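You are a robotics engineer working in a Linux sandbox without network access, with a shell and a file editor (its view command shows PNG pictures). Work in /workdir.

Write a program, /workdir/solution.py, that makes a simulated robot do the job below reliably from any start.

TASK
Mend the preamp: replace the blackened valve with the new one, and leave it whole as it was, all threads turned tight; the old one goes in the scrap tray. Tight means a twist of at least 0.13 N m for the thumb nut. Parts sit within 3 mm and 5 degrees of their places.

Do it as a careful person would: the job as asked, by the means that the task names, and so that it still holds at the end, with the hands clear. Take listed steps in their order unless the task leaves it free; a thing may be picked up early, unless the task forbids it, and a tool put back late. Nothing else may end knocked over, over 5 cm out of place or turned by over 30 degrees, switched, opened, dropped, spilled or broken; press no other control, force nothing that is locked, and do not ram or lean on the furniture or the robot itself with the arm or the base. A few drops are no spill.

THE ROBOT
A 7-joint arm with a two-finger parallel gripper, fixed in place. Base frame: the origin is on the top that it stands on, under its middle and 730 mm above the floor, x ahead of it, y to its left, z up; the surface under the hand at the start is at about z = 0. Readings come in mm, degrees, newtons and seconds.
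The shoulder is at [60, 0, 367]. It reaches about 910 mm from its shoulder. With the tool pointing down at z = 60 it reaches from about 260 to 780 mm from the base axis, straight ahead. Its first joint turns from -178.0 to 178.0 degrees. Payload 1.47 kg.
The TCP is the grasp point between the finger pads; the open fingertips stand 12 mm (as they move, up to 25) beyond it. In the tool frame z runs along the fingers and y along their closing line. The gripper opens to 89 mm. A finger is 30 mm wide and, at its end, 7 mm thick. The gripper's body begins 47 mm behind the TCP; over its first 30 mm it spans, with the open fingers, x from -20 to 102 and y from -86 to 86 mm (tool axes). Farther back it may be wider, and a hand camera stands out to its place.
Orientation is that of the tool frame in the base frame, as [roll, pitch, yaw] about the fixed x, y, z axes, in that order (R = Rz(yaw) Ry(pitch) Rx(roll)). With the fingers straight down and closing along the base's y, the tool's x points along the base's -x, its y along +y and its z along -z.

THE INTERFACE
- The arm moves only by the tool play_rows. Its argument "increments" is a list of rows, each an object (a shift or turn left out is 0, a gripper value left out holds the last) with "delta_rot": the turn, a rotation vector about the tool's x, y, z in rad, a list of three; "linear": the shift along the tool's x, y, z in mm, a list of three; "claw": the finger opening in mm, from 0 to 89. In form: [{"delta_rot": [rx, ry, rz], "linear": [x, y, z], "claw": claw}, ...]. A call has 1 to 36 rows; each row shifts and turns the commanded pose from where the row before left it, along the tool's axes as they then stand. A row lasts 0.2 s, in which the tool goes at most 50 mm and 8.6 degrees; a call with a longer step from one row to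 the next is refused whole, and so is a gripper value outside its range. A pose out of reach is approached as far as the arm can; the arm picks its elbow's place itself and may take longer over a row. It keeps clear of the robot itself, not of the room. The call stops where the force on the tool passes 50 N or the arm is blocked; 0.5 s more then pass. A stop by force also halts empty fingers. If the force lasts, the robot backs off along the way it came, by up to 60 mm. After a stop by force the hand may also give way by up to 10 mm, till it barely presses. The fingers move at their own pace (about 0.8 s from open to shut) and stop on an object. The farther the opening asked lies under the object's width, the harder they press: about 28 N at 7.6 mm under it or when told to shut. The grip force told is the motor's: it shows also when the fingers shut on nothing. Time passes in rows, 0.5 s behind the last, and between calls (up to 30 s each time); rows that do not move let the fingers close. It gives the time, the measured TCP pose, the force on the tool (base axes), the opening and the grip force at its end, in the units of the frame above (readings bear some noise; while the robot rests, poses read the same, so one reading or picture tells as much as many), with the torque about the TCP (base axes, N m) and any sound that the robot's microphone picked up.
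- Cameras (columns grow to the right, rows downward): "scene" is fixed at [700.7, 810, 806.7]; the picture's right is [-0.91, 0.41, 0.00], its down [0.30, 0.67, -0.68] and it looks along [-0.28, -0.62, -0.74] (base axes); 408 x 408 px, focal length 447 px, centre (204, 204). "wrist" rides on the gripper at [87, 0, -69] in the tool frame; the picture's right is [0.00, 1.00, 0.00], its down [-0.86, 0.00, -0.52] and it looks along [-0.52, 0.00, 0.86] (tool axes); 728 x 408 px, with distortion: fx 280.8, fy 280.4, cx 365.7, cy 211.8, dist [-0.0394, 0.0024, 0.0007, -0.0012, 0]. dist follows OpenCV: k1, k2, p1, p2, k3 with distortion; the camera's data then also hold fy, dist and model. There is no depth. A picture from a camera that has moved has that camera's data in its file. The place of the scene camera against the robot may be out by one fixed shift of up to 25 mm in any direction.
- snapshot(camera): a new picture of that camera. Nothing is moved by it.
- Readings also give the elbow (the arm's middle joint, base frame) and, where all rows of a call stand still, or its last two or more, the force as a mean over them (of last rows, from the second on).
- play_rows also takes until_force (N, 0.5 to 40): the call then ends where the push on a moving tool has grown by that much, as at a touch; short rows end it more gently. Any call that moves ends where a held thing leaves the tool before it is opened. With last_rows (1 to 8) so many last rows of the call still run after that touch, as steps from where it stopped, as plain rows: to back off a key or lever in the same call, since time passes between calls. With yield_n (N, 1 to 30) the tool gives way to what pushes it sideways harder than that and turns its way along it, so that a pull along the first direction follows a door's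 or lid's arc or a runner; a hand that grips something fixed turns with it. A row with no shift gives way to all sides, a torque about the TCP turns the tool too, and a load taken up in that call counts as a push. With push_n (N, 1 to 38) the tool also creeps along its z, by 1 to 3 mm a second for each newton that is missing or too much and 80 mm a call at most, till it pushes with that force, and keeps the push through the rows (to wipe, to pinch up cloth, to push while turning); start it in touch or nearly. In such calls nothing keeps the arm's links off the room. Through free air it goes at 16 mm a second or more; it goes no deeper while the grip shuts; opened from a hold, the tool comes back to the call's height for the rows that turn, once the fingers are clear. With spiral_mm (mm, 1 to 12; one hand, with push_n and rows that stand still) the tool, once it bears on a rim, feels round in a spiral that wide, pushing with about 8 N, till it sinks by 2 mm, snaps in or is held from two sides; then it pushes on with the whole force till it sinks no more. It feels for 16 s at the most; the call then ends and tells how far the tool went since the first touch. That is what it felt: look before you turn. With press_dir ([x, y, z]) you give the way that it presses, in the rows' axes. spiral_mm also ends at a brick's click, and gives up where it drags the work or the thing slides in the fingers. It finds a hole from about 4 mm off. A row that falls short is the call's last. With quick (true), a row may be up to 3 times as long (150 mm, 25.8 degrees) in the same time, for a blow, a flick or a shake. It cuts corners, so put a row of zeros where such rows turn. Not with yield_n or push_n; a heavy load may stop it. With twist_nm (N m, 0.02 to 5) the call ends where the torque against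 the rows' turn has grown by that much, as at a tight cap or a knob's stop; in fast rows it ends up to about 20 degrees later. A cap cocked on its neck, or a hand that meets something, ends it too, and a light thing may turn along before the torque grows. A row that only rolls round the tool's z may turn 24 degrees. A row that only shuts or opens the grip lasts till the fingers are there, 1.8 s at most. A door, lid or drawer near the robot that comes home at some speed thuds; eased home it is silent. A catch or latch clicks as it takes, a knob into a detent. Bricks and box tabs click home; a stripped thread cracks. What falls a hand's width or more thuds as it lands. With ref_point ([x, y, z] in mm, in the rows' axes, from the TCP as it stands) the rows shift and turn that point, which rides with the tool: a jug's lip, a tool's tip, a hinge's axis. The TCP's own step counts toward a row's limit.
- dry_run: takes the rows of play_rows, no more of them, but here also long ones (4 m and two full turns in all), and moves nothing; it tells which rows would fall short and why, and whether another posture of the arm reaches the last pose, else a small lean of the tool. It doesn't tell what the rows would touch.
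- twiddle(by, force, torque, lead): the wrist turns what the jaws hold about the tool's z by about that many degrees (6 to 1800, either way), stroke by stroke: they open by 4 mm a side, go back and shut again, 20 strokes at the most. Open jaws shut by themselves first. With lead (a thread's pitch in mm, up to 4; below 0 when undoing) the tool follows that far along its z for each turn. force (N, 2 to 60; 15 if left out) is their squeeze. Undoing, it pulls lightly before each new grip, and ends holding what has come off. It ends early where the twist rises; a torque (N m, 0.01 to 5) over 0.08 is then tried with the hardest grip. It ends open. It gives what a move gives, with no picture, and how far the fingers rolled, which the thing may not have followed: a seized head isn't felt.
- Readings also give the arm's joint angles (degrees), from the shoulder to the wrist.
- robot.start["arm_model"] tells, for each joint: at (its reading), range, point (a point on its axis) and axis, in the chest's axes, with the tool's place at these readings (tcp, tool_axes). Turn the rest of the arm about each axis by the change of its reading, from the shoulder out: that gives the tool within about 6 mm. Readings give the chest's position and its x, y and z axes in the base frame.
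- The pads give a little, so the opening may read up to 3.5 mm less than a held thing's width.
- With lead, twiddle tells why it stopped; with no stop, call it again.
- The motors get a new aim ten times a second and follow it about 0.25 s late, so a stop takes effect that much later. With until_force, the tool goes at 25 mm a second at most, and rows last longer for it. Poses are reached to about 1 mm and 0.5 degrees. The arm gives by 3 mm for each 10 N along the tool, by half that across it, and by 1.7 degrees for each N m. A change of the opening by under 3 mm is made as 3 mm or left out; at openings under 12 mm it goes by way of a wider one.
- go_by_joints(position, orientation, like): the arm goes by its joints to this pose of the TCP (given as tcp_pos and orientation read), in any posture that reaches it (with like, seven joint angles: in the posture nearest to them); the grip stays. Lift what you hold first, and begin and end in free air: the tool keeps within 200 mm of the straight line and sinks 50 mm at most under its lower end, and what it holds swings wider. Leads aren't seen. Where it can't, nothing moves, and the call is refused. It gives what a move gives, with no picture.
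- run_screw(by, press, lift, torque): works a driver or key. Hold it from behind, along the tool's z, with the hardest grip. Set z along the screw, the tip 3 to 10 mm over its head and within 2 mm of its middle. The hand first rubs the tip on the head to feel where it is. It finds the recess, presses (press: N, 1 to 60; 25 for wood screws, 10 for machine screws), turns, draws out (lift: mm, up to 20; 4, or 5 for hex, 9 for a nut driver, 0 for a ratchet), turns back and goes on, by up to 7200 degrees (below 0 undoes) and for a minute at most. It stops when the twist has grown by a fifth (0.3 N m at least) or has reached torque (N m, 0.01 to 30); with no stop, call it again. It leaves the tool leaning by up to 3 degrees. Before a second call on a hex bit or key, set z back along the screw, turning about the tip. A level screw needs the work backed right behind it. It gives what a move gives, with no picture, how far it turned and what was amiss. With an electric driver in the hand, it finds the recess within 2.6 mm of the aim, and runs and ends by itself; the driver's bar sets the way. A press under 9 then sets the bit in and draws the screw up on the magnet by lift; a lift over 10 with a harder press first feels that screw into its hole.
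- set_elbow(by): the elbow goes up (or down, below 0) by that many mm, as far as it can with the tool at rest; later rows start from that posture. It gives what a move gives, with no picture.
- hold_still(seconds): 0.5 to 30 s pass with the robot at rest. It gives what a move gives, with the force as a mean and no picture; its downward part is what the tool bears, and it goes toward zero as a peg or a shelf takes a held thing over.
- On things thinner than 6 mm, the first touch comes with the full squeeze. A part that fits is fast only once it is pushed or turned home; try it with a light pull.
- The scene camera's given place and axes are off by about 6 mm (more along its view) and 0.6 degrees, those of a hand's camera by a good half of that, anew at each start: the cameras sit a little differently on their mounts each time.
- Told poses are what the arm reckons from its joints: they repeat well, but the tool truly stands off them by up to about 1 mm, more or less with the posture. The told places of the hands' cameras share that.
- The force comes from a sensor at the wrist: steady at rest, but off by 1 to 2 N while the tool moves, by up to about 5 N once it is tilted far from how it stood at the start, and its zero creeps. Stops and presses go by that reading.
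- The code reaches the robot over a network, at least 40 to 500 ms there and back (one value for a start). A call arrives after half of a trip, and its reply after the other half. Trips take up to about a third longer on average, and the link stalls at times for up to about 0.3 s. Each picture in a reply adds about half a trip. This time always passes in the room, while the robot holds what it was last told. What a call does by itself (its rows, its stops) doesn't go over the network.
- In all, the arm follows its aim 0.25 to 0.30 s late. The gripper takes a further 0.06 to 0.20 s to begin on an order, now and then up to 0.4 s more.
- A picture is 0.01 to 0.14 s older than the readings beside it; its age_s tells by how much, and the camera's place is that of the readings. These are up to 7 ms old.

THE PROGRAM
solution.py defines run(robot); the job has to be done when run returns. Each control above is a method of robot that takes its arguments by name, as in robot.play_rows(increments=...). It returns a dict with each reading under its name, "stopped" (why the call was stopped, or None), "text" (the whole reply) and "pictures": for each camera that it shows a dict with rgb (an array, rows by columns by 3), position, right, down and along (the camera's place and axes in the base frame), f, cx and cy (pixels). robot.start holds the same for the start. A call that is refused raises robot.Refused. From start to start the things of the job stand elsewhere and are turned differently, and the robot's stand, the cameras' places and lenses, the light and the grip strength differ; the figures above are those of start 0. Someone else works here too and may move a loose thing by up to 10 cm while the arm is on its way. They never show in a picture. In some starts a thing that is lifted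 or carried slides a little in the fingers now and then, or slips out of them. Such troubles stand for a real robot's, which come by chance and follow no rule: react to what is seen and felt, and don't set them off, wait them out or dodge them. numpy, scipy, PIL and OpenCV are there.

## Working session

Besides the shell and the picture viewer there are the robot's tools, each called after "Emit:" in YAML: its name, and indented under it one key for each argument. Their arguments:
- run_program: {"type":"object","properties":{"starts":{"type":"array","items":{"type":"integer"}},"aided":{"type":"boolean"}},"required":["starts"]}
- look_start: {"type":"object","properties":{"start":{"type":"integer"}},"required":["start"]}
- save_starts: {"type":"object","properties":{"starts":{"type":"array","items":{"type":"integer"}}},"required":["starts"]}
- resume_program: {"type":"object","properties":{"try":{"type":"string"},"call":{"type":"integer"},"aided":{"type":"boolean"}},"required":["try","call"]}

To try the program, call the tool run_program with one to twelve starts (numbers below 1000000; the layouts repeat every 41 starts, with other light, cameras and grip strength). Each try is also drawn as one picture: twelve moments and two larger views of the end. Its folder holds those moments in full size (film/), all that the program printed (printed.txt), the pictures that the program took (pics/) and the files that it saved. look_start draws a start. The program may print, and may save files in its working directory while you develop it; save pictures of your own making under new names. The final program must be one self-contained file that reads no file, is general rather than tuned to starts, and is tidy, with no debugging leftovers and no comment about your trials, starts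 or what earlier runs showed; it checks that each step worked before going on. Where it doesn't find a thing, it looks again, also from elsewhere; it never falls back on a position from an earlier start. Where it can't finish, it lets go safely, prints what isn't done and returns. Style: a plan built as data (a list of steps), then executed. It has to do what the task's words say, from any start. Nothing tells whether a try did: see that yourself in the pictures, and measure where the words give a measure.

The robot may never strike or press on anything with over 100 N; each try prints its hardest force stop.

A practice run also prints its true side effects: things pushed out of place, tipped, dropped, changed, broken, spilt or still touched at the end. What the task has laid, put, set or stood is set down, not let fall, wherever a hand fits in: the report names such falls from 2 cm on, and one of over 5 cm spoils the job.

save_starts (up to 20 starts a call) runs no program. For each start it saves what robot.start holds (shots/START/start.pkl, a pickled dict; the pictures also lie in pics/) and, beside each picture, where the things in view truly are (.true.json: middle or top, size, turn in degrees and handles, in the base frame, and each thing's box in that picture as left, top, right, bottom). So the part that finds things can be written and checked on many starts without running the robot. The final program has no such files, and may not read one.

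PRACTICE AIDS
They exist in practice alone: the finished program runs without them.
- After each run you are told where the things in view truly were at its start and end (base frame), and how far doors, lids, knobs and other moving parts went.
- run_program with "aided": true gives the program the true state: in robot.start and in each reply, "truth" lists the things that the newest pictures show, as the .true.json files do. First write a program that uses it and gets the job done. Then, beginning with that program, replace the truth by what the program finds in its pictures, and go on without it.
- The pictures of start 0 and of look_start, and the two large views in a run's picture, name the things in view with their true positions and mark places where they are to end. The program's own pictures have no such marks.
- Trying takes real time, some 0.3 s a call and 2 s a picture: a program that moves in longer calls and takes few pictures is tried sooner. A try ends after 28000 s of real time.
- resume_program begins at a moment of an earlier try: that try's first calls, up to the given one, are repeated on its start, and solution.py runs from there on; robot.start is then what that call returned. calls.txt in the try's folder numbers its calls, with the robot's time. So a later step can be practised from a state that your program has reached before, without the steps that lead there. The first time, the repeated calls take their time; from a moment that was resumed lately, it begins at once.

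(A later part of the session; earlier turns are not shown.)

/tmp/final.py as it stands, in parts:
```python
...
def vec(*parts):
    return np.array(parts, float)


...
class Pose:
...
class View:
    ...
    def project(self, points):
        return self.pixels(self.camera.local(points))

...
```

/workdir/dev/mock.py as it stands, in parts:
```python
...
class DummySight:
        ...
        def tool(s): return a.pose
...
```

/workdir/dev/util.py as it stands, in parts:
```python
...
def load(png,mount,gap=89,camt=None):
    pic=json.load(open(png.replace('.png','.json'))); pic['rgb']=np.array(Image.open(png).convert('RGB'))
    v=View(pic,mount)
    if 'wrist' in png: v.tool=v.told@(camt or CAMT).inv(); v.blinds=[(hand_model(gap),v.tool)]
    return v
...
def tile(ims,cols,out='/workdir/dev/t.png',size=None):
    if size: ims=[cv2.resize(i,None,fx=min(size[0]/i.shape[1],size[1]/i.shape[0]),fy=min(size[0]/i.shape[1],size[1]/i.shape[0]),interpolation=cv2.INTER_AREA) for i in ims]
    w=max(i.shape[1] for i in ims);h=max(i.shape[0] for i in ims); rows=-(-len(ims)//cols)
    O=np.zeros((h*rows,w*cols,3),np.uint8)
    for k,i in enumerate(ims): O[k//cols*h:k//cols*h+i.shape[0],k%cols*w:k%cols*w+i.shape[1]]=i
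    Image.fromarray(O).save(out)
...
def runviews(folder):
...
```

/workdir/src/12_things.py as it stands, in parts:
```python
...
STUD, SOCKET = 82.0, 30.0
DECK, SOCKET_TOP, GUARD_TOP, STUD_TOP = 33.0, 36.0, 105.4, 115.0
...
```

Emit:
run_program:
  starts: [137,138,139,140,141,142,143,144,145,146,147,148]

```text
start 137: the program ran to its end; ended at 831 s after 500 calls; force stops 0; side effects: burnt valve was dropped, not set down; picture: runs/049_start137/film.png
truly, at the start (base frame, mm): valve preamp middle [548.0, 287.0, 58.0], turned -56.0 degrees; valve guard middle [533.0, 277.0, 100.0], turned -56.0 degrees; valve middle [516.0, 302.0, 61.0], turned -56.0 degrees; valve middle [710.0, 412.0, 15.0], turned 77.0 degrees; thumb nut middle [487.0, 345.0, 112.0], turned -56.0 degrees; thumb nut middle [578.0, 208.0, 112.0], turned -56.0 degrees; blackened valve middle [549.0, 252.0, 61.0], turned -56.0 degrees; scrap tray top [566.0, 36.0, 4.0], turned -135.0 degrees; noise module middle [495.0, -38.0, 26.0], turned -138.0 degrees; scrap tray middle [566.0, 36.0, 13.0], turned -135.0 degrees; modular synth case middle [316.0, -104.0, 22.0], turned -135.0 degrees; preamp leaflet middle [795.0, -22.0, 133.0], turned -136.0 degrees
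truly, at the end (base frame, mm): valve preamp middle [548.0, 286.0, 58.0], turned -56.0 degrees; valve guard middle [533.0, 277.0, 100.0], turned -56.0 degrees; valve middle [516.0, 301.0, 61.0], turned -56.0 degrees; valve middle [549.0, 252.0, 61.0], turned -56.0 degrees; thumb nut middle [487.0, 344.0, 112.0], turned 25.0 degrees; thumb nut middle [578.0, 208.0, 112.0], turned 174.0 degrees; blackened valve middle [566.0, 35.0, 41.0], turned -55.0 degrees; scrap tray top [566.0, 36.0, 4.0], turned -135.0 degrees; valve block middle [786.0, 296.0, 10.0], turned -135.0 degrees; scrap tray middle [566.0, 36.0, 13.0], turned -135.0 degrees
DROP ('blackened valve', 0) [189.0, -107.0, 140.0]
Trying to lay the blackened valve in the scrap tray: the blackened valve slipped out of the jaws.
DROP ('new valve', 0) [-56.0, 200.0, -13.0]
The preamp is mended.

start 138: the program ran to its end; ended at 1119 s after 571 calls; force stops 0; side effects: burnt valve was dropped, not set down; picture: runs/049_start138/film.png
truly, at the start (base frame, mm): valve preamp middle [524.0, 371.0, 58.0], turned -155.0 degrees; valve guard middle [516.0, 387.0, 100.0], turned -155.0 degrees; valve middle [543.0, 400.0, 61.0], turned -155.0 degrees; valve middle [650.0, 501.0, 15.0], turned 130.0 degrees; thumb nut middle [590.0, 423.0, 112.0], turned -155.0 degrees; thumb nut middle [442.0, 352.0, 112.0], turned -155.0 degrees; blackened valve middle [489.0, 375.0, 61.0], turned -155.0 degrees; scrap tray top [690.0, 252.0, 4.0], turned -137.0 degrees
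truly, at the end (base frame, mm): valve preamp middle [524.0, 371.0, 58.0], turned -154.0 degrees; valve guard middle [516.0, 388.0, 100.0], turned -155.0 degrees; valve middle [543.0, 401.0, 61.0], turned -154.0 degrees; valve middle [489.0, 374.0, 62.0], turned -154.0 degrees; thumb nut middle [590.0, 423.0, 112.0], turned 61.0 degrees; thumb nut middle [442.0, 352.0, 112.0], turned -2.0 degrees; blackened valve middle [692.0, 285.0, 19.0], turned 26.0 degrees; scrap tray top [688.0, 261.0, 4.0], turned -137.0 degrees; scrap tray middle [688.0, 261.0, 13.0], turned -137.0 degrees; noise module middle [530.0, 68.0, 26.0], turned -138.0 degrees; valve block middle [822.0, 402.0, 10.0], turned -135.0 degrees
DROP ('blackened valve', 0) [-138.0, 213.0, 103.0]
Trying to lay the blackened valve in the scrap tray: the blackened valve slipped out of the jaws.
DROP ('new valve', 1) [-0.0, 1.0, 90.0]
Trying to fit the new valve: the new valve slipped out of the jaws.
The preamp is mended.

start 139: the program ran to its end; ended at 1154 s after 598 calls; force stops 0; side effects: none; picture: runs/049_start139/film.png
truly, at the start (base frame, mm): valve preamp middle [648.0, 141.0, 58.0], turned -148.0 degrees; valve guard middle [639.0, 156.0, 100.0], turned -148.0 degrees; valve middle [665.0, 172.0, 61.0], turned -148.0 degrees; valve middle [446.0, 259.0, 15.0], turned 53.0 degrees; thumb nut middle [709.0, 199.0, 112.0], turned -148.0 degrees; thumb nut middle [569.0, 113.0, 112.0], turned -148.0 degrees; blackened valve middle [613.0, 140.0, 61.0], turned -148.0 degrees; scrap tray top [607.0, 376.0, 4.0], turned 3.0 degrees; scrap tray middle [607.0, 376.0, 13.0], turned 3.0 degrees; noise module middle [495.0, -38.0, 26.0], turned -138.0 degrees; valve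 block middle [786.0, 296.0, 10.0], turned -135.0 degrees; preamp leaflet middle [808.0, -1.0, 133.0], turned -133.0 degrees
truly, at the end (base frame, mm): valve preamp middle [648.0, 141.0, 58.0], turned -148.0 degrees; valve guard middle [639.0, 155.0, 100.0], turned -149.0 degrees; valve middle [665.0, 172.0, 61.0], turned -148.0 degrees; valve middle [614.0, 140.0, 61.0], turned -148.0 degrees; thumb nut middle [709.0, 199.0, 112.0], turned -151.0 degrees; thumb nut middle [569.0, 113.0, 112.0], turned -137.0 degrees; blackened valve middle [611.0, 379.0, 19.0], turned 176.0 degrees; scrap tray top [607.0, 376.0, 4.0], turned 3.0 degrees; preamp leaflet middle [808.0, -1.0, 133.0], turned -133.0 degrees; valve block middle [786.0, 296.0, 10.0], turned -135.0 degrees; noise module middle [495.0, -38.0, 26.0], turned -138.0 degrees; scrap tray middle [607.0, 376.0, 13.0], turned 3.0 degrees
DROP ('guard', 0) [70.0, -282.0, -50.0]
Trying to take off the guard: the guard slipped out of the jaws.
DROP ('new valve', 1) [-0.0, 0.0, 88.0]
Trying to fit the new valve: the new valve slipped out of the jaws.
Trying to fit the new valve: the new valve isn't where it was.
The preamp is mended.

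start 140: the program ran to its end; ended at 1072 s after 605 calls; force stops 0; side effects: none; picture: runs/049_start140/film.png
truly, at the start (base frame, mm): valve preamp middle [482.0, 256.0, 58.0], turned -134.0 degrees; valve guard middle [469.0, 268.0, 100.0], turned -134.0 degrees; valve middle [490.0, 290.0, 61.0], turned -134.0 degrees; valve middle [664.0, 153.0, 15.0], turned 73.0 degrees; thumb nut middle [526.0, 327.0, 112.0], turned -134.0 degrees; thumb nut middle [412.0, 209.0, 112.0], turned -134.0 degrees; blackened valve middle [449.0, 247.0, 61.0], turned -134.0 degrees; scrap tray top [495.0, 36.0, 4.0], turned -135.0 degrees
truly, at the end (base frame, mm): valve preamp middle [482.0, 256.0, 58.0], turned -134.0 degrees; valve guard middle [470.0, 269.0, 100.0], turned -134.0 degrees; valve middle [490.0, 290.0, 61.0], turned -134.0 degrees; valve middle [448.0, 247.0, 61.0], turned -134.0 degrees; thumb nut middle [526.0, 327.0, 112.0], turned -85.0 degrees; thumb nut middle [412.0, 210.0, 112.0], turned -96.0 degrees; blackened valve middle [486.0, 38.0, 19.0], turned 43.0 degrees; scrap tray top [495.0, 35.0, 4.0], turned -135.0 degrees; scrap tray middle [495.0, 35.0, 13.0], turned -135.0 degrees; valve block middle [715.0, 296.0, 10.0], turned -135.0 degrees; preamp leaflet middle [727.0, -9.0, 133.0], turned -137.0 degrees; noise module middle [424.0, -38.0, 26.0], turned -138.0 degrees
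DROP ('guard', 0) [-0.0, 0.0, 59.0]
Trying to take off the guard: the guard slipped out of the jaws.
DROP ('new valve', 0) [-67.0, 184.0, 20.0]
Trying to fit the new valve: the new valve slipped out of the jaws.
Trying to fit the new valve: the new valve isn't where it was.
Trying to fit the new valve: the new valve isn't where it was.
The preamp is mended.

start 141: the program ran to its end; ended at 576 s after 298 calls; force stops 0; side effects: none; picture: runs/049_start141/film.png
truly, at the start (base frame, mm): valve preamp middle [513.0, 396.0, 58.0], turned -88.0 degrees; valve guard middle [495.0, 395.0, 100.0], turned -88.0 degrees; valve middle [494.0, 425.0, 61.0], turned -88.0 degrees; valve middle [854.0, 259.0, 15.0], turned -153.0 degrees; thumb nut middle [492.0, 477.0, 112.0], turned -88.0 degrees; thumb nut middle [497.0, 313.0, 112.0], turned -88.0 degrees; blackened valve middle [496.0, 365.0, 61.0], turned -88.0 degrees; scrap tray top [720.0, 212.0, 4.0], turned -39.0 degrees; noise module middle [530.0, -3.0, 26.0], turned -138.0 degrees; modular synth case middle [351.0, -68.0, 22.0], turned -135.0 degrees; scrap tray middle [720.0, 212.0, 13.0], turned -39.0 degrees
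truly, at the end (base frame, mm): valve preamp middle [513.0, 396.0, 58.0], turned -88.0 degrees; valve guard middle [649.0, 304.0, 5.0], turned -123.0 degrees; valve middle [494.0, 425.0, 61.0], turned -88.0 degrees; valve middle [854.0, 259.0, 15.0], turned -153.0 degrees; thumb nut middle [379.0, 359.0, 7.0], turned 90.0 degrees; thumb nut middle [505.0, 197.0, 7.0], turned 100.0 degrees; blackened valve middle [721.0, 208.0, 19.0], turned 135.0 degrees; scrap tray top [720.0, 212.0, 4.0], turned -39.0 degrees; preamp leaflet middle [841.0, 22.0, 133.0], turned -135.0 degrees; scrap tray middle [720.0, 212.0, 13.0], turned -39.0 degrees; valve block middle [822.0, 331.0, 10.0], turned -135.0 degrees; noise module middle [530.0, -3.0, 26.0], turned -138.0 degrees
DROP ('guard', 0) [95.0, 152.0, 59.0]
Trying to take off the guard: the guard slipped out of the jaws.
Trying to fit the new valve: the new valve lies out of reach.
Trying to fit the new valve: the new valve lies out of reach.
Trying to fit the new valve: the new valve lies out of reach.
Trying to fit the new valve: the new valve lies out of reach.
Trying to fit the new valve: the new valve lies out of reach.
Trying to fit the new valve: the new valve lies out of reach.
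Not done: fit the new valve; put the guard back; screw on the left thumb nut; screw on the right thumb nut; slide the preamp back; look the work over.

start 142: the program ran to its end; ended at 1210 s after 624 calls; force stops 0; side effects: none; picture: runs/049_start142/film.png
truly, at the start (base frame, mm): valve preamp middle [391.0, 214.0, 58.0], turned -111.0 degrees; valve guard middle [374.0, 221.0, 100.0], turned -111.0 degrees; valve middle [385.0, 249.0, 61.0], turned -111.0 degrees; valve middle [642.0, 349.0, 15.0], turned 127.0 degrees; thumb nut middle [404.0, 297.0, 112.0], turned -111.0 degrees; thumb nut middle [345.0, 144.0, 112.0], turned -111.0 degrees; blackened valve middle [364.0, 193.0, 61.0], turned -111.0 degrees; scrap tray top [529.0, 123.0, 4.0], turned -48.0 degrees; scrap tray middle [529.0, 123.0, 13.0], turned -48.0 degrees; noise module middle [424.0, -38.0, 26.0], turned -138.0 degrees; modular synth case middle [245.0, -104.0, 22.0], turned -135.0 degrees; preamp leaflet middle [730.0, 24.0, 133.0], turned -133.0 degrees; valve block middle [715.0, 296.0, 10.0], turned -135.0 degrees
truly, at the end (base frame, mm): valve preamp middle [391.0, 214.0, 58.0], turned -111.0 degrees; valve guard middle [374.0, 222.0, 100.0], turned -111.0 degrees; valve middle [385.0, 249.0, 61.0], turned -111.0 degrees; valve middle [363.0, 193.0, 61.0], turned -111.0 degrees; thumb nut middle [404.0, 297.0, 112.0], turned 18.0 degrees; thumb nut middle [344.0, 145.0, 112.0], turned -74.0 degrees; blackened valve middle [539.0, 129.0, 19.0], turned -59.0 degrees; scrap tray top [529.0, 121.0, 4.0], turned -49.0 degrees; scrap tray middle [529.0, 121.0, 13.0], turned -49.0 degrees; noise module middle [424.0, -38.0, 26.0], turned -138.0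 degrees
DROP ('guard', 0) [1.0, -0.0, 59.0]
Trying to take off the guard: the guard slipped out of the jaws.
DROP ('new valve', 1) [-165.0, 165.0, 141.0]
Trying to fit the new valve: the new valve slipped out of the jaws.
The preamp is mended.

start 143: the program ran to its end; ended at 749 s after 449 calls; force stops 0; side effects: burnt valve was dropped, not set down; picture: runs/049_start143/film.png
truly, at the start (base frame, mm): valve preamp middle [550.0, 286.0, 58.0], turned -107.0 degrees; valve guard middle [533.0, 291.0, 100.0], turned -107.0 degrees; valve middle [542.0, 320.0, 61.0], turned -107.0 degrees; valve middle [638.0, 464.0, 15.0], turned -116.0 degrees; thumb nut middle [557.0, 370.0, 112.0], turned -107.0 degrees; thumb nut middle [509.0, 213.0, 112.0], turned -107.0 degrees; blackened valve middle [524.0, 262.0, 61.0], turned -107.0 degrees; scrap tray top [636.0, 106.0, 4.0], turned -135.0 degrees
truly, at the end (base frame, mm): valve preamp middle [550.0, 286.0, 58.0], turned -107.0 degrees; valve guard middle [544.0, 286.0, 98.0], turned -107.0 degrees; valve middle [541.0, 320.0, 61.0], turned -107.0 degrees; thumb nut middle [505.0, 449.0, 7.0], turned 74.0 degrees; thumb nut middle [433.0, 288.0, 7.0], turned 110.0 degrees; blackened valve middle [635.0, 107.0, 41.0], turned -108.0 degrees; scrap tray top [636.0, 106.0, 4.0], turned -135.0 degrees
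DROP ('blackened valve', 0) [117.0, 152.0, 132.0]
Trying to lay the blackened valve in the scrap tray: the blackened valve slipped out of the jaws.
DROP ('guard', 1) [1.0, 4.0, 15.0]
Trying to put the guard back: the guard slipped out of the jaws.
Trying to put the guard back: the guard isn't where it was.
Trying to put the guard back: the arm didn't get there: None.
Trying to put the guard back: the arm didn't get there: None.
Trying to put the guard back: the arm didn't get there: None.
Trying to put the guard back: the arm didn't get there: None.
Not done: put the guard back; screw on the left thumb nut; screw on the right thumb nut; slide the preamp back; look the work over.

start 144: the program ran to its end; ended at 1706 s after 904 calls; force stops 0; side effects: none; picture: runs/049_start144/film.png
truly, at the start (base frame, mm): valve preamp middle [148.0, 610.0, 58.0], turned -47.0 degrees; valve guard middle [135.0, 597.0, 100.0], turned -47.0 degrees; valve middle [115.0, 619.0, 61.0], turned -47.0 degrees; valve middle [362.0, 343.0, 15.0], turned -5.0 degrees; thumb nut middle [79.0, 657.0, 112.0], turned -47.0 degrees; thumb nut middle [191.0, 537.0, 112.0], turned -47.0 degrees; blackened valve middle [155.0, 575.0, 61.0], turned -47.0 degrees; scrap tray top [211.0, 391.0, 4.0], turned -15.0 degrees; preamp leaflet middle [506.0, 502.0, 133.0], turned -87.0 degrees; noise module middle [377.0, 223.0, 26.0], turned -93.0 degrees; scrap tray middle [211.0, 391.0, 13.0], turned -15.0 degrees
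truly, at the end (base frame, mm): valve preamp middle [148.0, 609.0, 58.0], turned -47.0 degrees; valve guard middle [134.0, 597.0, 100.0], turned -47.0 degrees; valve middle [114.0, 619.0, 61.0], turned -47.0 degrees; valve middle [155.0, 575.0, 61.0], turned -47.0 degrees; thumb nut middle [79.0, 657.0, 112.0], turned 2.0 degrees; thumb nut middle [190.0, 537.0, 112.0], turned -122.0 degrees; blackened valve middle [209.0, 380.0, 19.0], turned 148.0 degrees; scrap tray top [211.0, 391.0, 4.0], turned -15.0 degrees; scrap tray middle [211.0, 391.0, 13.0], turned -15.0 degrees; valve block middle [347.0, 665.0, 10.0], turned -90.0 degrees; preamp leaflet middle [506.0, 502.0, 133.0], turned -87.0 degrees
DROP ('guard', 0) [104.0, -185.0, 59.0]
Trying to take off the guard: the guard slipped out of the jaws.
DROP ('blackened valve', 0) [1.0, -0.0, 140.0]
Trying to lay the blackened valve in the scrap tray: the blackened valve slipped out of the jaws.
Trying to screw on the right thumb nut: the right thumb nut slipped out of the jaws.
Trying to screw on the right thumb nut: the right thumb nut doesn't take its thread.
Trying to screw on the right thumb nut: the right thumb nut doesn't take its thread.
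Trying to screw on the right thumb nut: the right thumb nut doesn't take its thread.
Trying to screw on the right thumb nut: the right thumb nut doesn't take its thread.
Trying to screw on the right thumb nut: the right thumb nut doesn't take its thread.
Not done: screw on the right thumb nut; slide the preamp back; look the work over.

start 145: the program ran to its end; ended at 878 s after 531 calls; force stops 0; side effects: burnt valve was dropped, not set down; picture: runs/049_start145/film.png
truly, at the start (base frame, mm): valve preamp middle [511.0, 333.0, 58.0], turned -118.0 degrees; valve guard middle [495.0, 341.0, 100.0], turned -118.0 degrees; valve middle [509.0, 368.0, 61.0], turned -118.0 degrees; valve middle [724.0, 422.0, 15.0], turned 34.0 degrees; thumb nut middle [534.0, 414.0, 112.0], turned -118.0 degrees; thumb nut middle [457.0, 268.0, 112.0], turned -118.0 degrees; blackened valve middle [481.0, 314.0, 61.0], turned -118.0 degrees; scrap tray top [530.0, 71.0, 4.0], turned -135.0 degrees; noise module middle [460.0, -3.0, 26.0], turned -138.0 degrees; modular synth case middle [281.0, -68.0, 22.0], turned -135.0 degrees; scrap tray middle [530.0, 71.0, 13.0], turned -135.0 degrees
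truly, at the end (base frame, mm): valve preamp middle [511.0, 333.0, 58.0], turned -118.0 degrees; valve guard middle [495.0, 341.0, 100.0], turned -118.0 degrees; valve middle [509.0, 367.0, 61.0], turned -118.0 degrees; valve middle [481.0, 314.0, 61.0], turned -118.0 degrees; thumb nut middle [533.0, 413.0, 112.0], turned -107.0 degrees; thumb nut middle [457.0, 268.0, 112.0], turned -96.0 degrees; blackened valve middle [528.0, 72.0, 41.0], turned -119.0 degrees; scrap tray top [530.0, 71.0, 4.0], turned -135.0 degrees; valve block middle [751.0, 331.0, 10.0], turned -135.0 degrees; scrap tray middle [530.0, 71.0, 13.0], turned -135.0 degrees
DROP ('blackened valve', 0) [192.0, 156.0, 133.0]
Trying to lay the blackened valve in the scrap tray: the blackened valve slipped out of the jaws.
DROP ('new valve', 1) [-2.0, 0.0, 15.0]
The preamp is mended.

start 146: the program ran to its end; ended at 530 s after 307 calls; force stops 0; side effects: none; picture: runs/049_start146/film.png
truly, at the start (base frame, mm): valve preamp middle [642.0, 199.0, 58.0], turned -137.0 degrees; valve guard middle [630.0, 213.0, 100.0], turned -137.0 degrees; valve middle [652.0, 233.0, 61.0], turned -137.0 degrees; valve middle [592.0, 309.0, 15.0], turned 109.0 degrees; thumb nut middle [690.0, 268.0, 112.0], turned -137.0 degrees; thumb nut middle [569.0, 157.0, 112.0], turned -137.0 degrees; blackened valve middle [607.0, 192.0, 61.0], turned -137.0 degrees; scrap tray top [566.0, 36.0, 4.0], turned -135.0 degrees; modular synth leaflet middle [477.0, -349.0, 133.0], turned -135.0 degrees; modular synth case middle [316.0, -104.0, 22.0], turned -135.0 degrees; noise module middle [495.0, -38.0, 26.0], turned -138.0 degrees; scrap tray middle [566.0, 36.0, 13.0], turned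 -135.0 degrees; screw block middle [210.0, -316.0, 8.0], turned -135.0 degrees
truly, at the end (base frame, mm): valve preamp middle [642.0, 199.0, 58.0], turned -137.0 degrees; valve guard middle [396.0, 306.0, 5.0], turned -120.0 degrees; valve middle [651.0, 233.0, 61.0], turned -137.0 degrees; valve middle [598.0, 258.0, 15.0], turned 124.0 degrees; thumb nut middle [540.0, 450.0, 7.0], turned 123.0 degrees; thumb nut middle [468.0, 143.0, 7.0], turned 94.0 degrees; blackened valve middle [563.0, 35.0, 19.0], turned 39.0 degrees; scrap tray top [566.0, 36.0, 4.0], turned -135.0 degrees; valve block middle [786.0, 296.0, 10.0], turned -135.0 degrees; scrap tray middle [566.0, 36.0, 13.0], turned -135.0 degrees; preamp leaflet middle [799.0, -6.0, 133.0], turned -131.0 degrees; noise module middle [495.0, -38.0, 26.0], turned -138.0 degrees
DROP ('new valve', 0) [-45.0, -109.0, 23.0]
Trying to fit the new valve: the new valve slipped out of the jaws.
Trying to fit the new valve: the new valve lies out of reach.
Trying to fit the new valve: the new valve lies out of reach.
Trying to fit the new valve: the new valve lies out of reach.
Trying to fit the new valve: the new valve lies out of reach.
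Trying to fit the new valve: the new valve lies out of reach.
Not done: fit the new valve; put the guard back; screw on the left thumb nut; screw on the right thumb nut; slide the preamp back; look the work over.

start 147: the program ran to its end; ended at 1326 s after 667 calls; force stops 0; side effects: none; picture: runs/049_start147/film.png
truly, at the start (base frame, mm): valve preamp middle [605.0, 379.0, 58.0], turned -92.0 degrees; valve guard middle [587.0, 380.0, 100.0], turned -92.0 degrees; valve middle [589.0, 410.0, 61.0], turned -92.0 degrees; valve middle [687.0, 121.0, 15.0], turned -16.0 degrees; thumb nut middle [591.0, 462.0, 112.0], turned -92.0 degrees; thumb nut middle [584.0, 298.0, 112.0], turned -92.0 degrees; blackened valve middle [586.0, 350.0, 61.0], turned -92.0 degrees; scrap tray top [477.0, 100.0, 4.0], turned 76.0 degrees
truly, at the end (base frame, mm): valve preamp middle [605.0, 379.0, 58.0], turned -92.0 degrees; valve guard middle [577.0, 381.0, 99.0], turned -92.0 degrees; valve middle [589.0, 410.0, 61.0], turned -92.0 degrees; valve middle [586.0, 350.0, 61.0], turned -92.0 degrees; thumb nut middle [486.0, 432.0, 7.0], turned 119.0 degrees; thumb nut middle [522.0, 216.0, 7.0], turned 55.0 degrees; blackened valve middle [470.0, 96.0, 18.0], turned 68.0 degrees; scrap tray top [477.0, 100.0, 4.0], turned 76.0 degrees
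DROP ('guard', 0) [0.0, -0.0, 41.0]
Trying to take off the guard: the guard slipped out of the jaws.
DROP ('guard', 1) [-0.0, -4.0, 15.0]
Trying to put the guard back: the guard slipped out of the jaws.
Trying to put the guard back: can't find the guard.
Trying to put the guard back: can't find the guard.
Trying to put the guard back: the arm didn't get there: None.
Trying to put the guard back: the arm didn't get there: None.
Trying to put the guard back: the arm didn't get there: None.
Not done: put the guard back; screw on the left thumb nut; screw on the right thumb nut; slide the preamp back; look the work over.

start 148: the program ran to its end; ended at 965 s after 504 calls; force stops 0; side effects: none; picture: runs/049_start148/film.png
truly, at the start (base frame, mm): valve preamp middle [428.0, 418.0, 58.0], turned -145.0 degrees; valve guard middle [418.0, 432.0, 100.0], turned -145.0 degrees; valve middle [442.0, 449.0, 61.0], turned -145.0 degrees; valve middle [752.0, 270.0, 15.0], turned -89.0 degrees; thumb nut middle [485.0, 479.0, 112.0], turned -146.0 degrees; thumb nut middle [350.0, 386.0, 112.0], turned -146.0 degrees; blackened valve middle [393.0, 415.0, 61.0], turned -145.0 degrees; scrap tray top [326.0, 142.0, 4.0], turned -159.0 degrees; scrap tray middle [326.0, 142.0, 13.0], turned -159.0 degrees; noise module middle [354.0, -38.0, 26.0], turned -138.0 degrees; preamp leaflet middle [640.0, -24.0, 133.0], turned -136.0 degrees; modular synth case middle [175.0, -104.0, 22.0], turned -135.0 degrees
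truly, at the end (base frame, mm): valve preamp middle [428.0, 418.0, 58.0], turned -145.0 degrees; valve guard middle [423.0, 424.0, 99.0], turned -145.0 degrees; valve middle [442.0, 450.0, 61.0], turned -145.0 degrees; valve middle [392.0, 415.0, 62.0], turned -145.0 degrees; thumb nut middle [595.0, 396.0, 7.0], turned 12.0 degrees; thumb nut middle [289.0, 323.0, 7.0], turned 102.0 degrees; blackened valve middle [331.0, 129.0, 19.0], turned 10.0 degrees; scrap tray top [326.0, 142.0, 4.0], turned -159.0 degrees
DROP ('blackened valve', 0) [0.0, 0.0, 90.0]
Trying to lay the blackened valve in the scrap tray: the blackened valve slipped out of the jaws.
DROP ('guard', 1) [-0.0, 3.0, 15.0]
Trying to put the guard back: the guard slipped out of the jaws.
Trying to put the guard back: the guard isn't where it was.
Trying to put the guard back: the guard isn't where it was.
Trying to put the guard back: the arm didn't get there: None.
Trying to put the guard back: the arm didn't get there: None.
Trying to put the guard back: the arm didn't get there: None.
Not done: put the guard back; screw on the left thumb nut; screw on the right thumb nut; slide the preamp back; look the work over.
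```

```bash
cd /workdir && echo B; awk '/== screw on the right/{f=1} f' runs/049_start144/trace.txt | grep -v "best(\|search\|^   fit\|look$\|view_from_above" | sed "s/{'until_force': \([0-9.]*\)}/uf\1/; s/STOP stopped in row/STOP/; s/: the force on the tool changed.*//" | cut -c1-160 | sed -n 1,58p; grep -c . runs/049_start144/trace.txt; echo C;  W=200 dev/ctx 049 143 "didn't get there" 6 3 1; W=200 dev/ctx 049 143 "didn't get there" 4 0 2
```

```text
B
== screw on the right thumb nut 56
#473 882.60 travel<approach<pick_up  [79.4, 656.8, 180.1] az 72.10 q7 16 F [0.4, 1.2, 0.6] Mz 0.01 gap 35.30  
#474 884.10 swing<travel<approach  [323.9, 521.1, 179.8] az 60.30 q7 3 F [0.6, 1.4, 0.5] Mz 0.01 gap 35.30  
#475 889.30 touch<touch<travel uf10 [323.9, 522.6, 72.7] az 60.40 q7 4 F [0.1, 1.0, 0.2] Mz 0.01 gap 35.30  
   seen right thumb nut True [323.31 522.02  -0.03] -149.90 
#478 892.00 come_down<close_on<pick_up  [323.1, 522.9, 60.4] az 60.40 q7 4 F [0.2, 1.5, 0.4] Mz 0.02 gap 35.30  
#479 894.60 touch<touch<come_down uf6 [323.3, 522.4, 27.6] az 60.40 q7 4 F [0.3, 1.0, 0.1] Mz 0.01 gap 35.30  
#480 896.00 grip<shut_on<close_on  [323.3, 522.3, 27.5] az 60.10 q7 4 F [0.5, 1.1, 0.0] Mz 0.01 gap 19.50  
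   hold [-0.24 -0.   27.53] [-180.    0. -150.]
#481 897.40 pick_up<fetch<fit_nut  [323.2, 522.2, 37.8] az 60.10 q7 4 F [0.4, 1.6, -0.2] Mz 0.01 gap 19.50  
#482 898.70 pick_up<fetch<fit_nut  [323.4, 522.2, 72.7] az 60.10 q7 4 F [0.5, 1.6, 0.3] Mz 0.01 gap 0.00 STOP 1: the held thing left the tool; the commanded pos
   FAILED the arm was stopped on its way: stopped in row 1: the held thing left the tool; the commanded pose is now the measured one
   FAILED the right thumb nut slipped out of the jaws
#483 900.30 grip<get_clear<recover  [323.3, 522.1, 72.4] az 60.10 q7 4 F [0.1, 1.6, 0.2] Mz 0.01 gap 30.00  
#484 903.10 touch<touch<get_clear uf15 [322.7, 522.0, 118.2] az 60.10 q7 4 F [0.5, 1.7, 0.1] Mz 0.00 gap 30.00  
#485 905.00 survey<recover  [322.8, 521.9, 329.7] az 60.10 q7 4 F [0.5, 1.4, -0.6] Mz 0.01 gap 0.00  
   seen preamp True [134.79 596.71  -0.7 ] -46.83 
   seen scrap tray True [213.94 392.77   0.  ] 165.34 
   seen right thumb nut True [332.46 513.62   0.12] -149.90 
#498 925.80 swing<travel<approach  [332.7, 514.1, 180.1] az -164.80 q7 -132 F [0.6, 1.2, 0.1] Mz 0.01 gap 0.00  
#499 927.20 grip<travel<approach  [332.5, 514.0, 180.0] az -164.90 q7 -132 F [0.9, 0.9, 0.1] Mz 0.01 gap 34.60  
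#500 932.40 touch<touch<travel uf10 [332.3, 513.6, 72.8] az -164.90 q7 -130 F [0.7, 1.2, 0.4] Mz 0.02 gap 34.60  
   seen right thumb nut True [332.22 513.24   0.02] -149.90 
#503 935.10 come_down<close_on<pick_up  [332.7, 513.0, 60.7] az -164.90 q7 -131 F [0.5, 1.5, 0.1] Mz 0.01 gap 34.60  
#504 937.70 touch<touch<come_down uf6 [332.3, 513.4, 27.7] az -164.90 q7 -131 F [0.5, 1.5, 0.4] Mz 0.01 gap 34.60  
#505 939.10 grip<shut_on<close_on  [332.2, 513.3, 27.8] az -164.90 q7 -131 F [0.3, 1.5, 0.6] Mz 0.01 gap 19.50  
   hold [-0.01  0.   27.78] [-180.   -0.  -15.]
#506 940.50 pick_up<fetch<fit_nut  [332.4, 513.3, 37.9] az -164.90 q7 -131 F [0.3, 1.4, -0.2] Mz 0.00 gap 19.50  
#507 941.70 pick_up<fetch<fit_nut  [332.2, 513.3, 72.6] az -164.90 q7 -130 F [0.3, 1.5, 0.1] Mz 0.01 gap 19.50  
#508 943.30 travel<line_up<fit_nut  [331.7, 513.1, 180.1] az -164.90 q7 -131 F [0.6, 1.3, -0.4] Mz 0.00 gap 19.50  
#509 947.60 swing<travel<line_up  [190.5, 537.3, 180.2] az 43.20 q7 33 F [0.7, 1.1, -0.4] Mz 0.01 gap 19.10  
#510 948.90 touch<touch<travel uf10 [190.6, 537.2, 167.8] az 43.20 q7 33 F [0.6, 1.2, -0.1] Mz 0.01 gap 19.10  
   grasp [-1.75 -0.11 29.58] [-179.99    0.     90.  ] vs home
   seen preamp True [134.68 596.76  -0.05] -46.84 
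#513 952.00 line_up<fit_nut  [193.7, 536.6, 154.2] az 43.20 q7 33 F [0.7, 1.0, 0.2] Mz 0.01 gap 19.10  
#514 954.50 touch<touch<line_up uf3.0 [193.8, 536.9, 142.8] az 43.20 q7 33 F [0.6, 1.3, 0.6] Mz 0.02 gap 19.10 STOP 8
   grasp [ 0.   -0.12 27.77] [-179.99    0.01   90.  ] vs home [2.16 2.22 9.6 ]
#517 957.10 line_up<fit_nut  [193.7, 536.7, 145.7] az 43.20 q7 33 F [0.4, 1.4, -0.3] Mz 0.01 gap 19.10  
#518 958.10 settle<sink<fit_nut  [190.1, 537.2, 145.7] az 43.20 q7 33 F [0.6, 1.2, -0.4] Mz 0.01 gap 19.10  
#519 959.10 settle<sink<fit_nut  [190.4, 537.0, 145.6] az 43.20 q7 33 F [0.6, 1.3, -0.2] Mz 0.01 gap 19.10  
#520 961.30 touch<touch<sink uf4 [191.1, 536.8, 133.3] az 43.20 q7 33 F [0.2, 1.1, 1.8] Mz 0.01 gap 19.10  
#521 962.30 release<let_go<fit_nut  [191.1, 536.8, 133.3] az 43.20 q7 33 F [0.6, 1.7, 2.2] Mz 0.01 gap 19.10  
#522 963.50 grip<release<let_go  [191.1, 536.7, 133.1] az 43.20 q7 33 F [0.5, 1.2, 0.4] Mz 0.01 gap 35.30  
#523 964.90 release<let_go<fit_nut  [191.0, 536.6, 178.1] az 43.20 q7 33 F [0.6, 1.5, 0.0] Mz 0.01 gap 35.30  
#524 966.00 travel<approach<straddle  [191.2, 536.9, 180.0] az 43.20 q7 33 F [0.8, 1.1, 0.2] Mz 0.00 gap 35.30  
#525 967.60 swing<travel<approach  [190.9, 536.6, 183.2] az 76.30 q7 1 F [0.6, 1.3, 0.4] Mz 0.01 gap 35.30  
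   seen preamp True [134.92 596.73   0.36] -46.80 
#528 974.00 come_down<straddle<screw_down  [191.0, 537.1, 171.3] az 76.20 q7 1 F [0.7, 1.3, 0.4] Mz 0.02 gap 35.30  
#529 976.50 touch<touch<come_down uf6 [190.7, 536.9, 138.3] az 76.20 q7 1 F [0.7, 1.2, 0.2] Mz 0.01 gap 35.30  
#530 978.80 roll<roll_to<screw_down  [190.7, 536.7, 138.9] az -133.50 q7 -133 F [0.8, 1.1, 0.1] Mz 0.00 gap 35.30  
#531 979.80 settle<roll_to<screw_down  [190.8, 536.6, 138.8] az -133.80 q7 -133 F [0.5, 1.1, 0.3] Mz 0.01 gap 35.30  
#532 981.10 grip<shut_on<screw_down  [190.7, 536.6, 138.8] az -133.80 q7 -133 F [0.6, 1.2, 0.5] Mz 0.01 gap 19.10  
#533 982.10 screw_down<fit_nut  [190.7, 536.7, 138.8] az -133.80 q7 -133 F [0.7, 0.4, 2.8] Mz 0.00 gap 19.10  
#534 985.90 roll<screw_down<fit_nut {'twist_nm': 0.1} [191.1, 536.7, 137.8] az -74.10 q7 136 F [0.5, -1.1, 3.6] Mz 0.01 gap 18.80  
#535 987.70 grip<screw_down<fit_nut  [191.1, 536.6, 137.7] az -74.40 q7 137 F [0.6, 1.1, 0.4] Mz 0.01 gap 35.30  
#536 991.10 roll<roll_to<screw_down  [190.6, 537.1, 136.9] az -133.60 q7 -132 F [0.9, 0.7, -0.1] Mz 0.00 gap 35.30  
#537 992.10 settle<roll_to<screw_down  [190.3, 537.1, 138.2] az -133.90 q7 -132 F [0.5, 1.2, 0.2] Mz 0.01 gap 35.30  
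#538 993.50 grip<shut_on<screw_down  [190.5, 536.8, 137.9] az -133.70 q7 -132 F [0.6, 0.8, 0.3] Mz 0.01 gap 20.10  
1116
C
 fit 214 match 0.09 moved [ 0.7 -0.11 -0.03] [ 0. 0. -0.52]
 fit 214 match 0.05 moved [0.95 0.78 0.02] [0. 0. 0.42]
 seen guard False
#389 REFUSED it found no way there; nothing moved {'position': [-44.0,178.0,236.0],'like': [134.0,-45.0,0.0,169.0,-15.0,65.0,126.0],'orientation': [180.0,-15.0,15.0]} from None
 FAILED the robot refused: it found no way there; nothing moved
#390 642.40 swing<travel<look_around [-9.7,185.4,231.8] az 71.20 q7 50 F [0.2,-0.2,1.0] Mz -0.01 gap 0.00 
 FAILED the arm didn't get there: None
#391 643.60 grip<get_clear<recover [-9.5,185.2,231.5] az 71.10 q7 50 F [-0.1,-0.3,0.6] Mz 0.00 gap 30.10 
#392 644.90 survey<recover [-9.9,185.7,330.2] az 71.10 q7 51 F [0.1,0.4,0.9] Mz -0.02 gap 0.00 
#393 648.00 swing<view_from_above<survey [339.2,313.7,389.7] az 48.30 q7 0 F [-0.5,0.1,0.8] Mz -0.04 gap 0.00 
 seen guard False
#408 REFUSED it found no way there; nothing moved {'position': [-44.0,178.0,236.0],'like': [134.0,-45.0,0.0,169.0,-15.0,65.0,126.0],'orientation': [180.0,-15.0,15.0]} from None
 FAILED the robot refused: it found no way there; nothing moved
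#409 676.40 swing<travel<look_around [-9.6,187.0,231.2] az 71.30 q7 50 F [0.1,-0.1,0.8] Mz -0.01 gap 0.00 
 FAILED the arm didn't get there: None
```

```bash
cd /workdir && grep -H "touch<touch<sink" runs/0[2-4]*_start*/trace.txt | awk -F'[][]' '{split($2,a,","); if (a[3]>128 && a[3]<136) print $1, $2}' | cut -c1-120; grep -c "nut slipped" runs/0[2-4]*_start*/printed.txt | grep -v ":0" | tr '\n' ' ' | sed 's/runs\///g; s/\/printed.txt//g'; echo; python3 -c "
import json;print([t for t in json.load(open('shots/0/pics/000_wrist.true.json')) if 'nut' in t['name']])" 2>&1 | cut -c1-600; cd dev; cat > t8.py <<'E'
from util import *
V=runviews('/workdir/runs/049_start144'); ims=[]
for n in (477,502,512,516,527):
    v=V[n]; p=(v.tool@v.grasp) if v.held else v.parts['right thumb nut']
    if n==527: p=v.parts['preamp']@Pose(vec(STUD,0,GUARD_TOP))
    u=v.project(p(vec(0,0,6.5))).astype(int); im=np.clip(v.rgb*1.4,0,255).astype(np.uint8)[max(u[1]-45,0):u[1]+45,u[0]-45:u[0]+45]
    ims.append(cv2.resize(im,None,fx=3,fy=3,interpolation=cv2.INTER_CUBIC))
tile(ims,5)
E
python3 t8.py
```

```text
runs/031_start0/trace.txt:#265 515.00 touch<touch<sink {'until_force': 4}  535.5, 377.9, 131.3
runs/031_start0/trace.txt:#272 521.80 touch<touch<sink {'until_force': 4}  534.4, 377.3, 131.6
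runs/031_start0/trace.txt:#279 528.50 touch<touch<sink {'until_force': 4}  534.8, 377.7, 131.6
runs/031_start0/trace.txt:#286 535.40 touch<touch<sink {'until_force': 4}  535.7, 376.4, 131.8
runs/031_start0/trace.txt:#290 539.40 touch<touch<sink {'until_force': 4}  535.1, 377.2, 131.9
runs/031_start0/trace.txt:#294 543.10 touch<touch<sink {'until_force': 4}  534.4, 376.5, 131.7
runs/031_start0/trace.txt:#301 549.90 touch<touch<sink {'until_force': 4}  534.6, 377.2, 131.8
runs/031_start0/trace.txt:#308 556.80 touch<touch<sink {'until_force': 4}  533.8, 377.2, 131.6
runs/031_start0/trace.txt:#312 560.80 touch<touch<sink {'until_force': 4}  535.0, 376.9, 131.7
runs/045_start104/trace.txt:#473 882.50 touch<touch<sink {'until_force': 4}  528.8, 415.2, 135.2
runs/045_start110/trace.txt:#336 532.00 touch<touch<sink {'until_force': 4}  457.7, 418.6, 131.2
runs/048_start132/trace.txt:#295 517.40 touch<touch<sink {'until_force': 4}  587.2, 360.2, 132.4
runs/048_start132/trace.txt:#300 522.60 touch<touch<sink {'until_force': 4}  587.4, 360.7, 132.0
runs/049_start144/trace.txt:#520 961.30 touch<touch<sink {'until_force': 4}  191.1, 536.8, 133.3
021_start0:1 025_start0:2 026_start0:1 030_start5:1 030_start7:1 035_start3:1 038_start11:1 038_start15:1 039_start1:1 039_start11:1 039_start14:1 039_start15:1 039_start8:1 039_start9:4 040_start19:3 040_start20:2 040_start22:2 040_start23:1 040_start24:1 040_start25:2 040_start26:1 040_start27:1 040_start28:1 040_start30:1 041_start39:1 044_start42:2 044_start46:2 044_start60:2 044_start62:1 044_start63:2 044_start65:2 044_start67:2 044_start69:3 044_start70:2 044_start71:2 044_start74:3 044_start81:2 045_start103:1 045_start104:1 045_start105:1 045_start108:1 046_start111:1 047_start117:1 048_start134:1 049_start144:1 
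Traceback (most recent call last):
  File "<string>", line 2, in <module>
    import json;print([t for t in json.load(open('shots/0/pics/000_wrist.true.json')) if 'nut' in t['name']])
                                                                                                  ~^^^^^^^^
TypeError: string indices must be integers, not 'str'
```

View /workdir/dev/t.png

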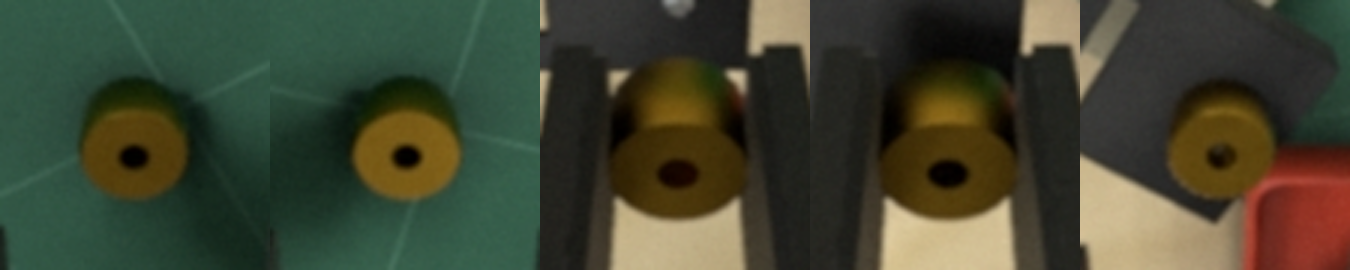

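```bash
cd /workdir && wc -l src/*.py && ls dev && ls runs 2>/dev/null | tail -5; ls | head -50
```

```text
   134 src/00_head.py
   351 src/10_fit.py
   245 src/12_things.py
    91 src/14_ground.py
   168 src/16_bench.py
   196 src/20_arm.py
   408 src/30_hand.py
   502 src/40_job.py
  2095 total
c1.py
collect.py
ctx
drop.py
e40.py
e41.py
e42.py
edge.py
free.pkl
g1.py
geo0.py
geo1.pkl
geo1.py
k1.py
m0.png
m12.png
m24.png
m36.png
mk.sh
mock.py
mont.py
mounts.pkl
p1.py
p2.py
push
q1.py
q10.py
q11.py
q12.py
q13.py
q14.py
q2.py
q3.py
q4.py
q5.py
q6.py
q7.py
q8.py
q9.py
reach.py
s1.py
st
stripes
stub_push.py
sub.py
t.png
t1.py
t2.png
t2.py
t3.py
t4.py
t5.py
t6.py
t7.py
t8.py
t9.py
tile.py
tr
trace.py
util.py
v1.py
v2.py
v3.py
v4.py
v5.py
xlib.py
049_start144
049_start145
049_start146
049_start147
049_start148
dev
pics
runs
shots
solution.py
src
start0
```

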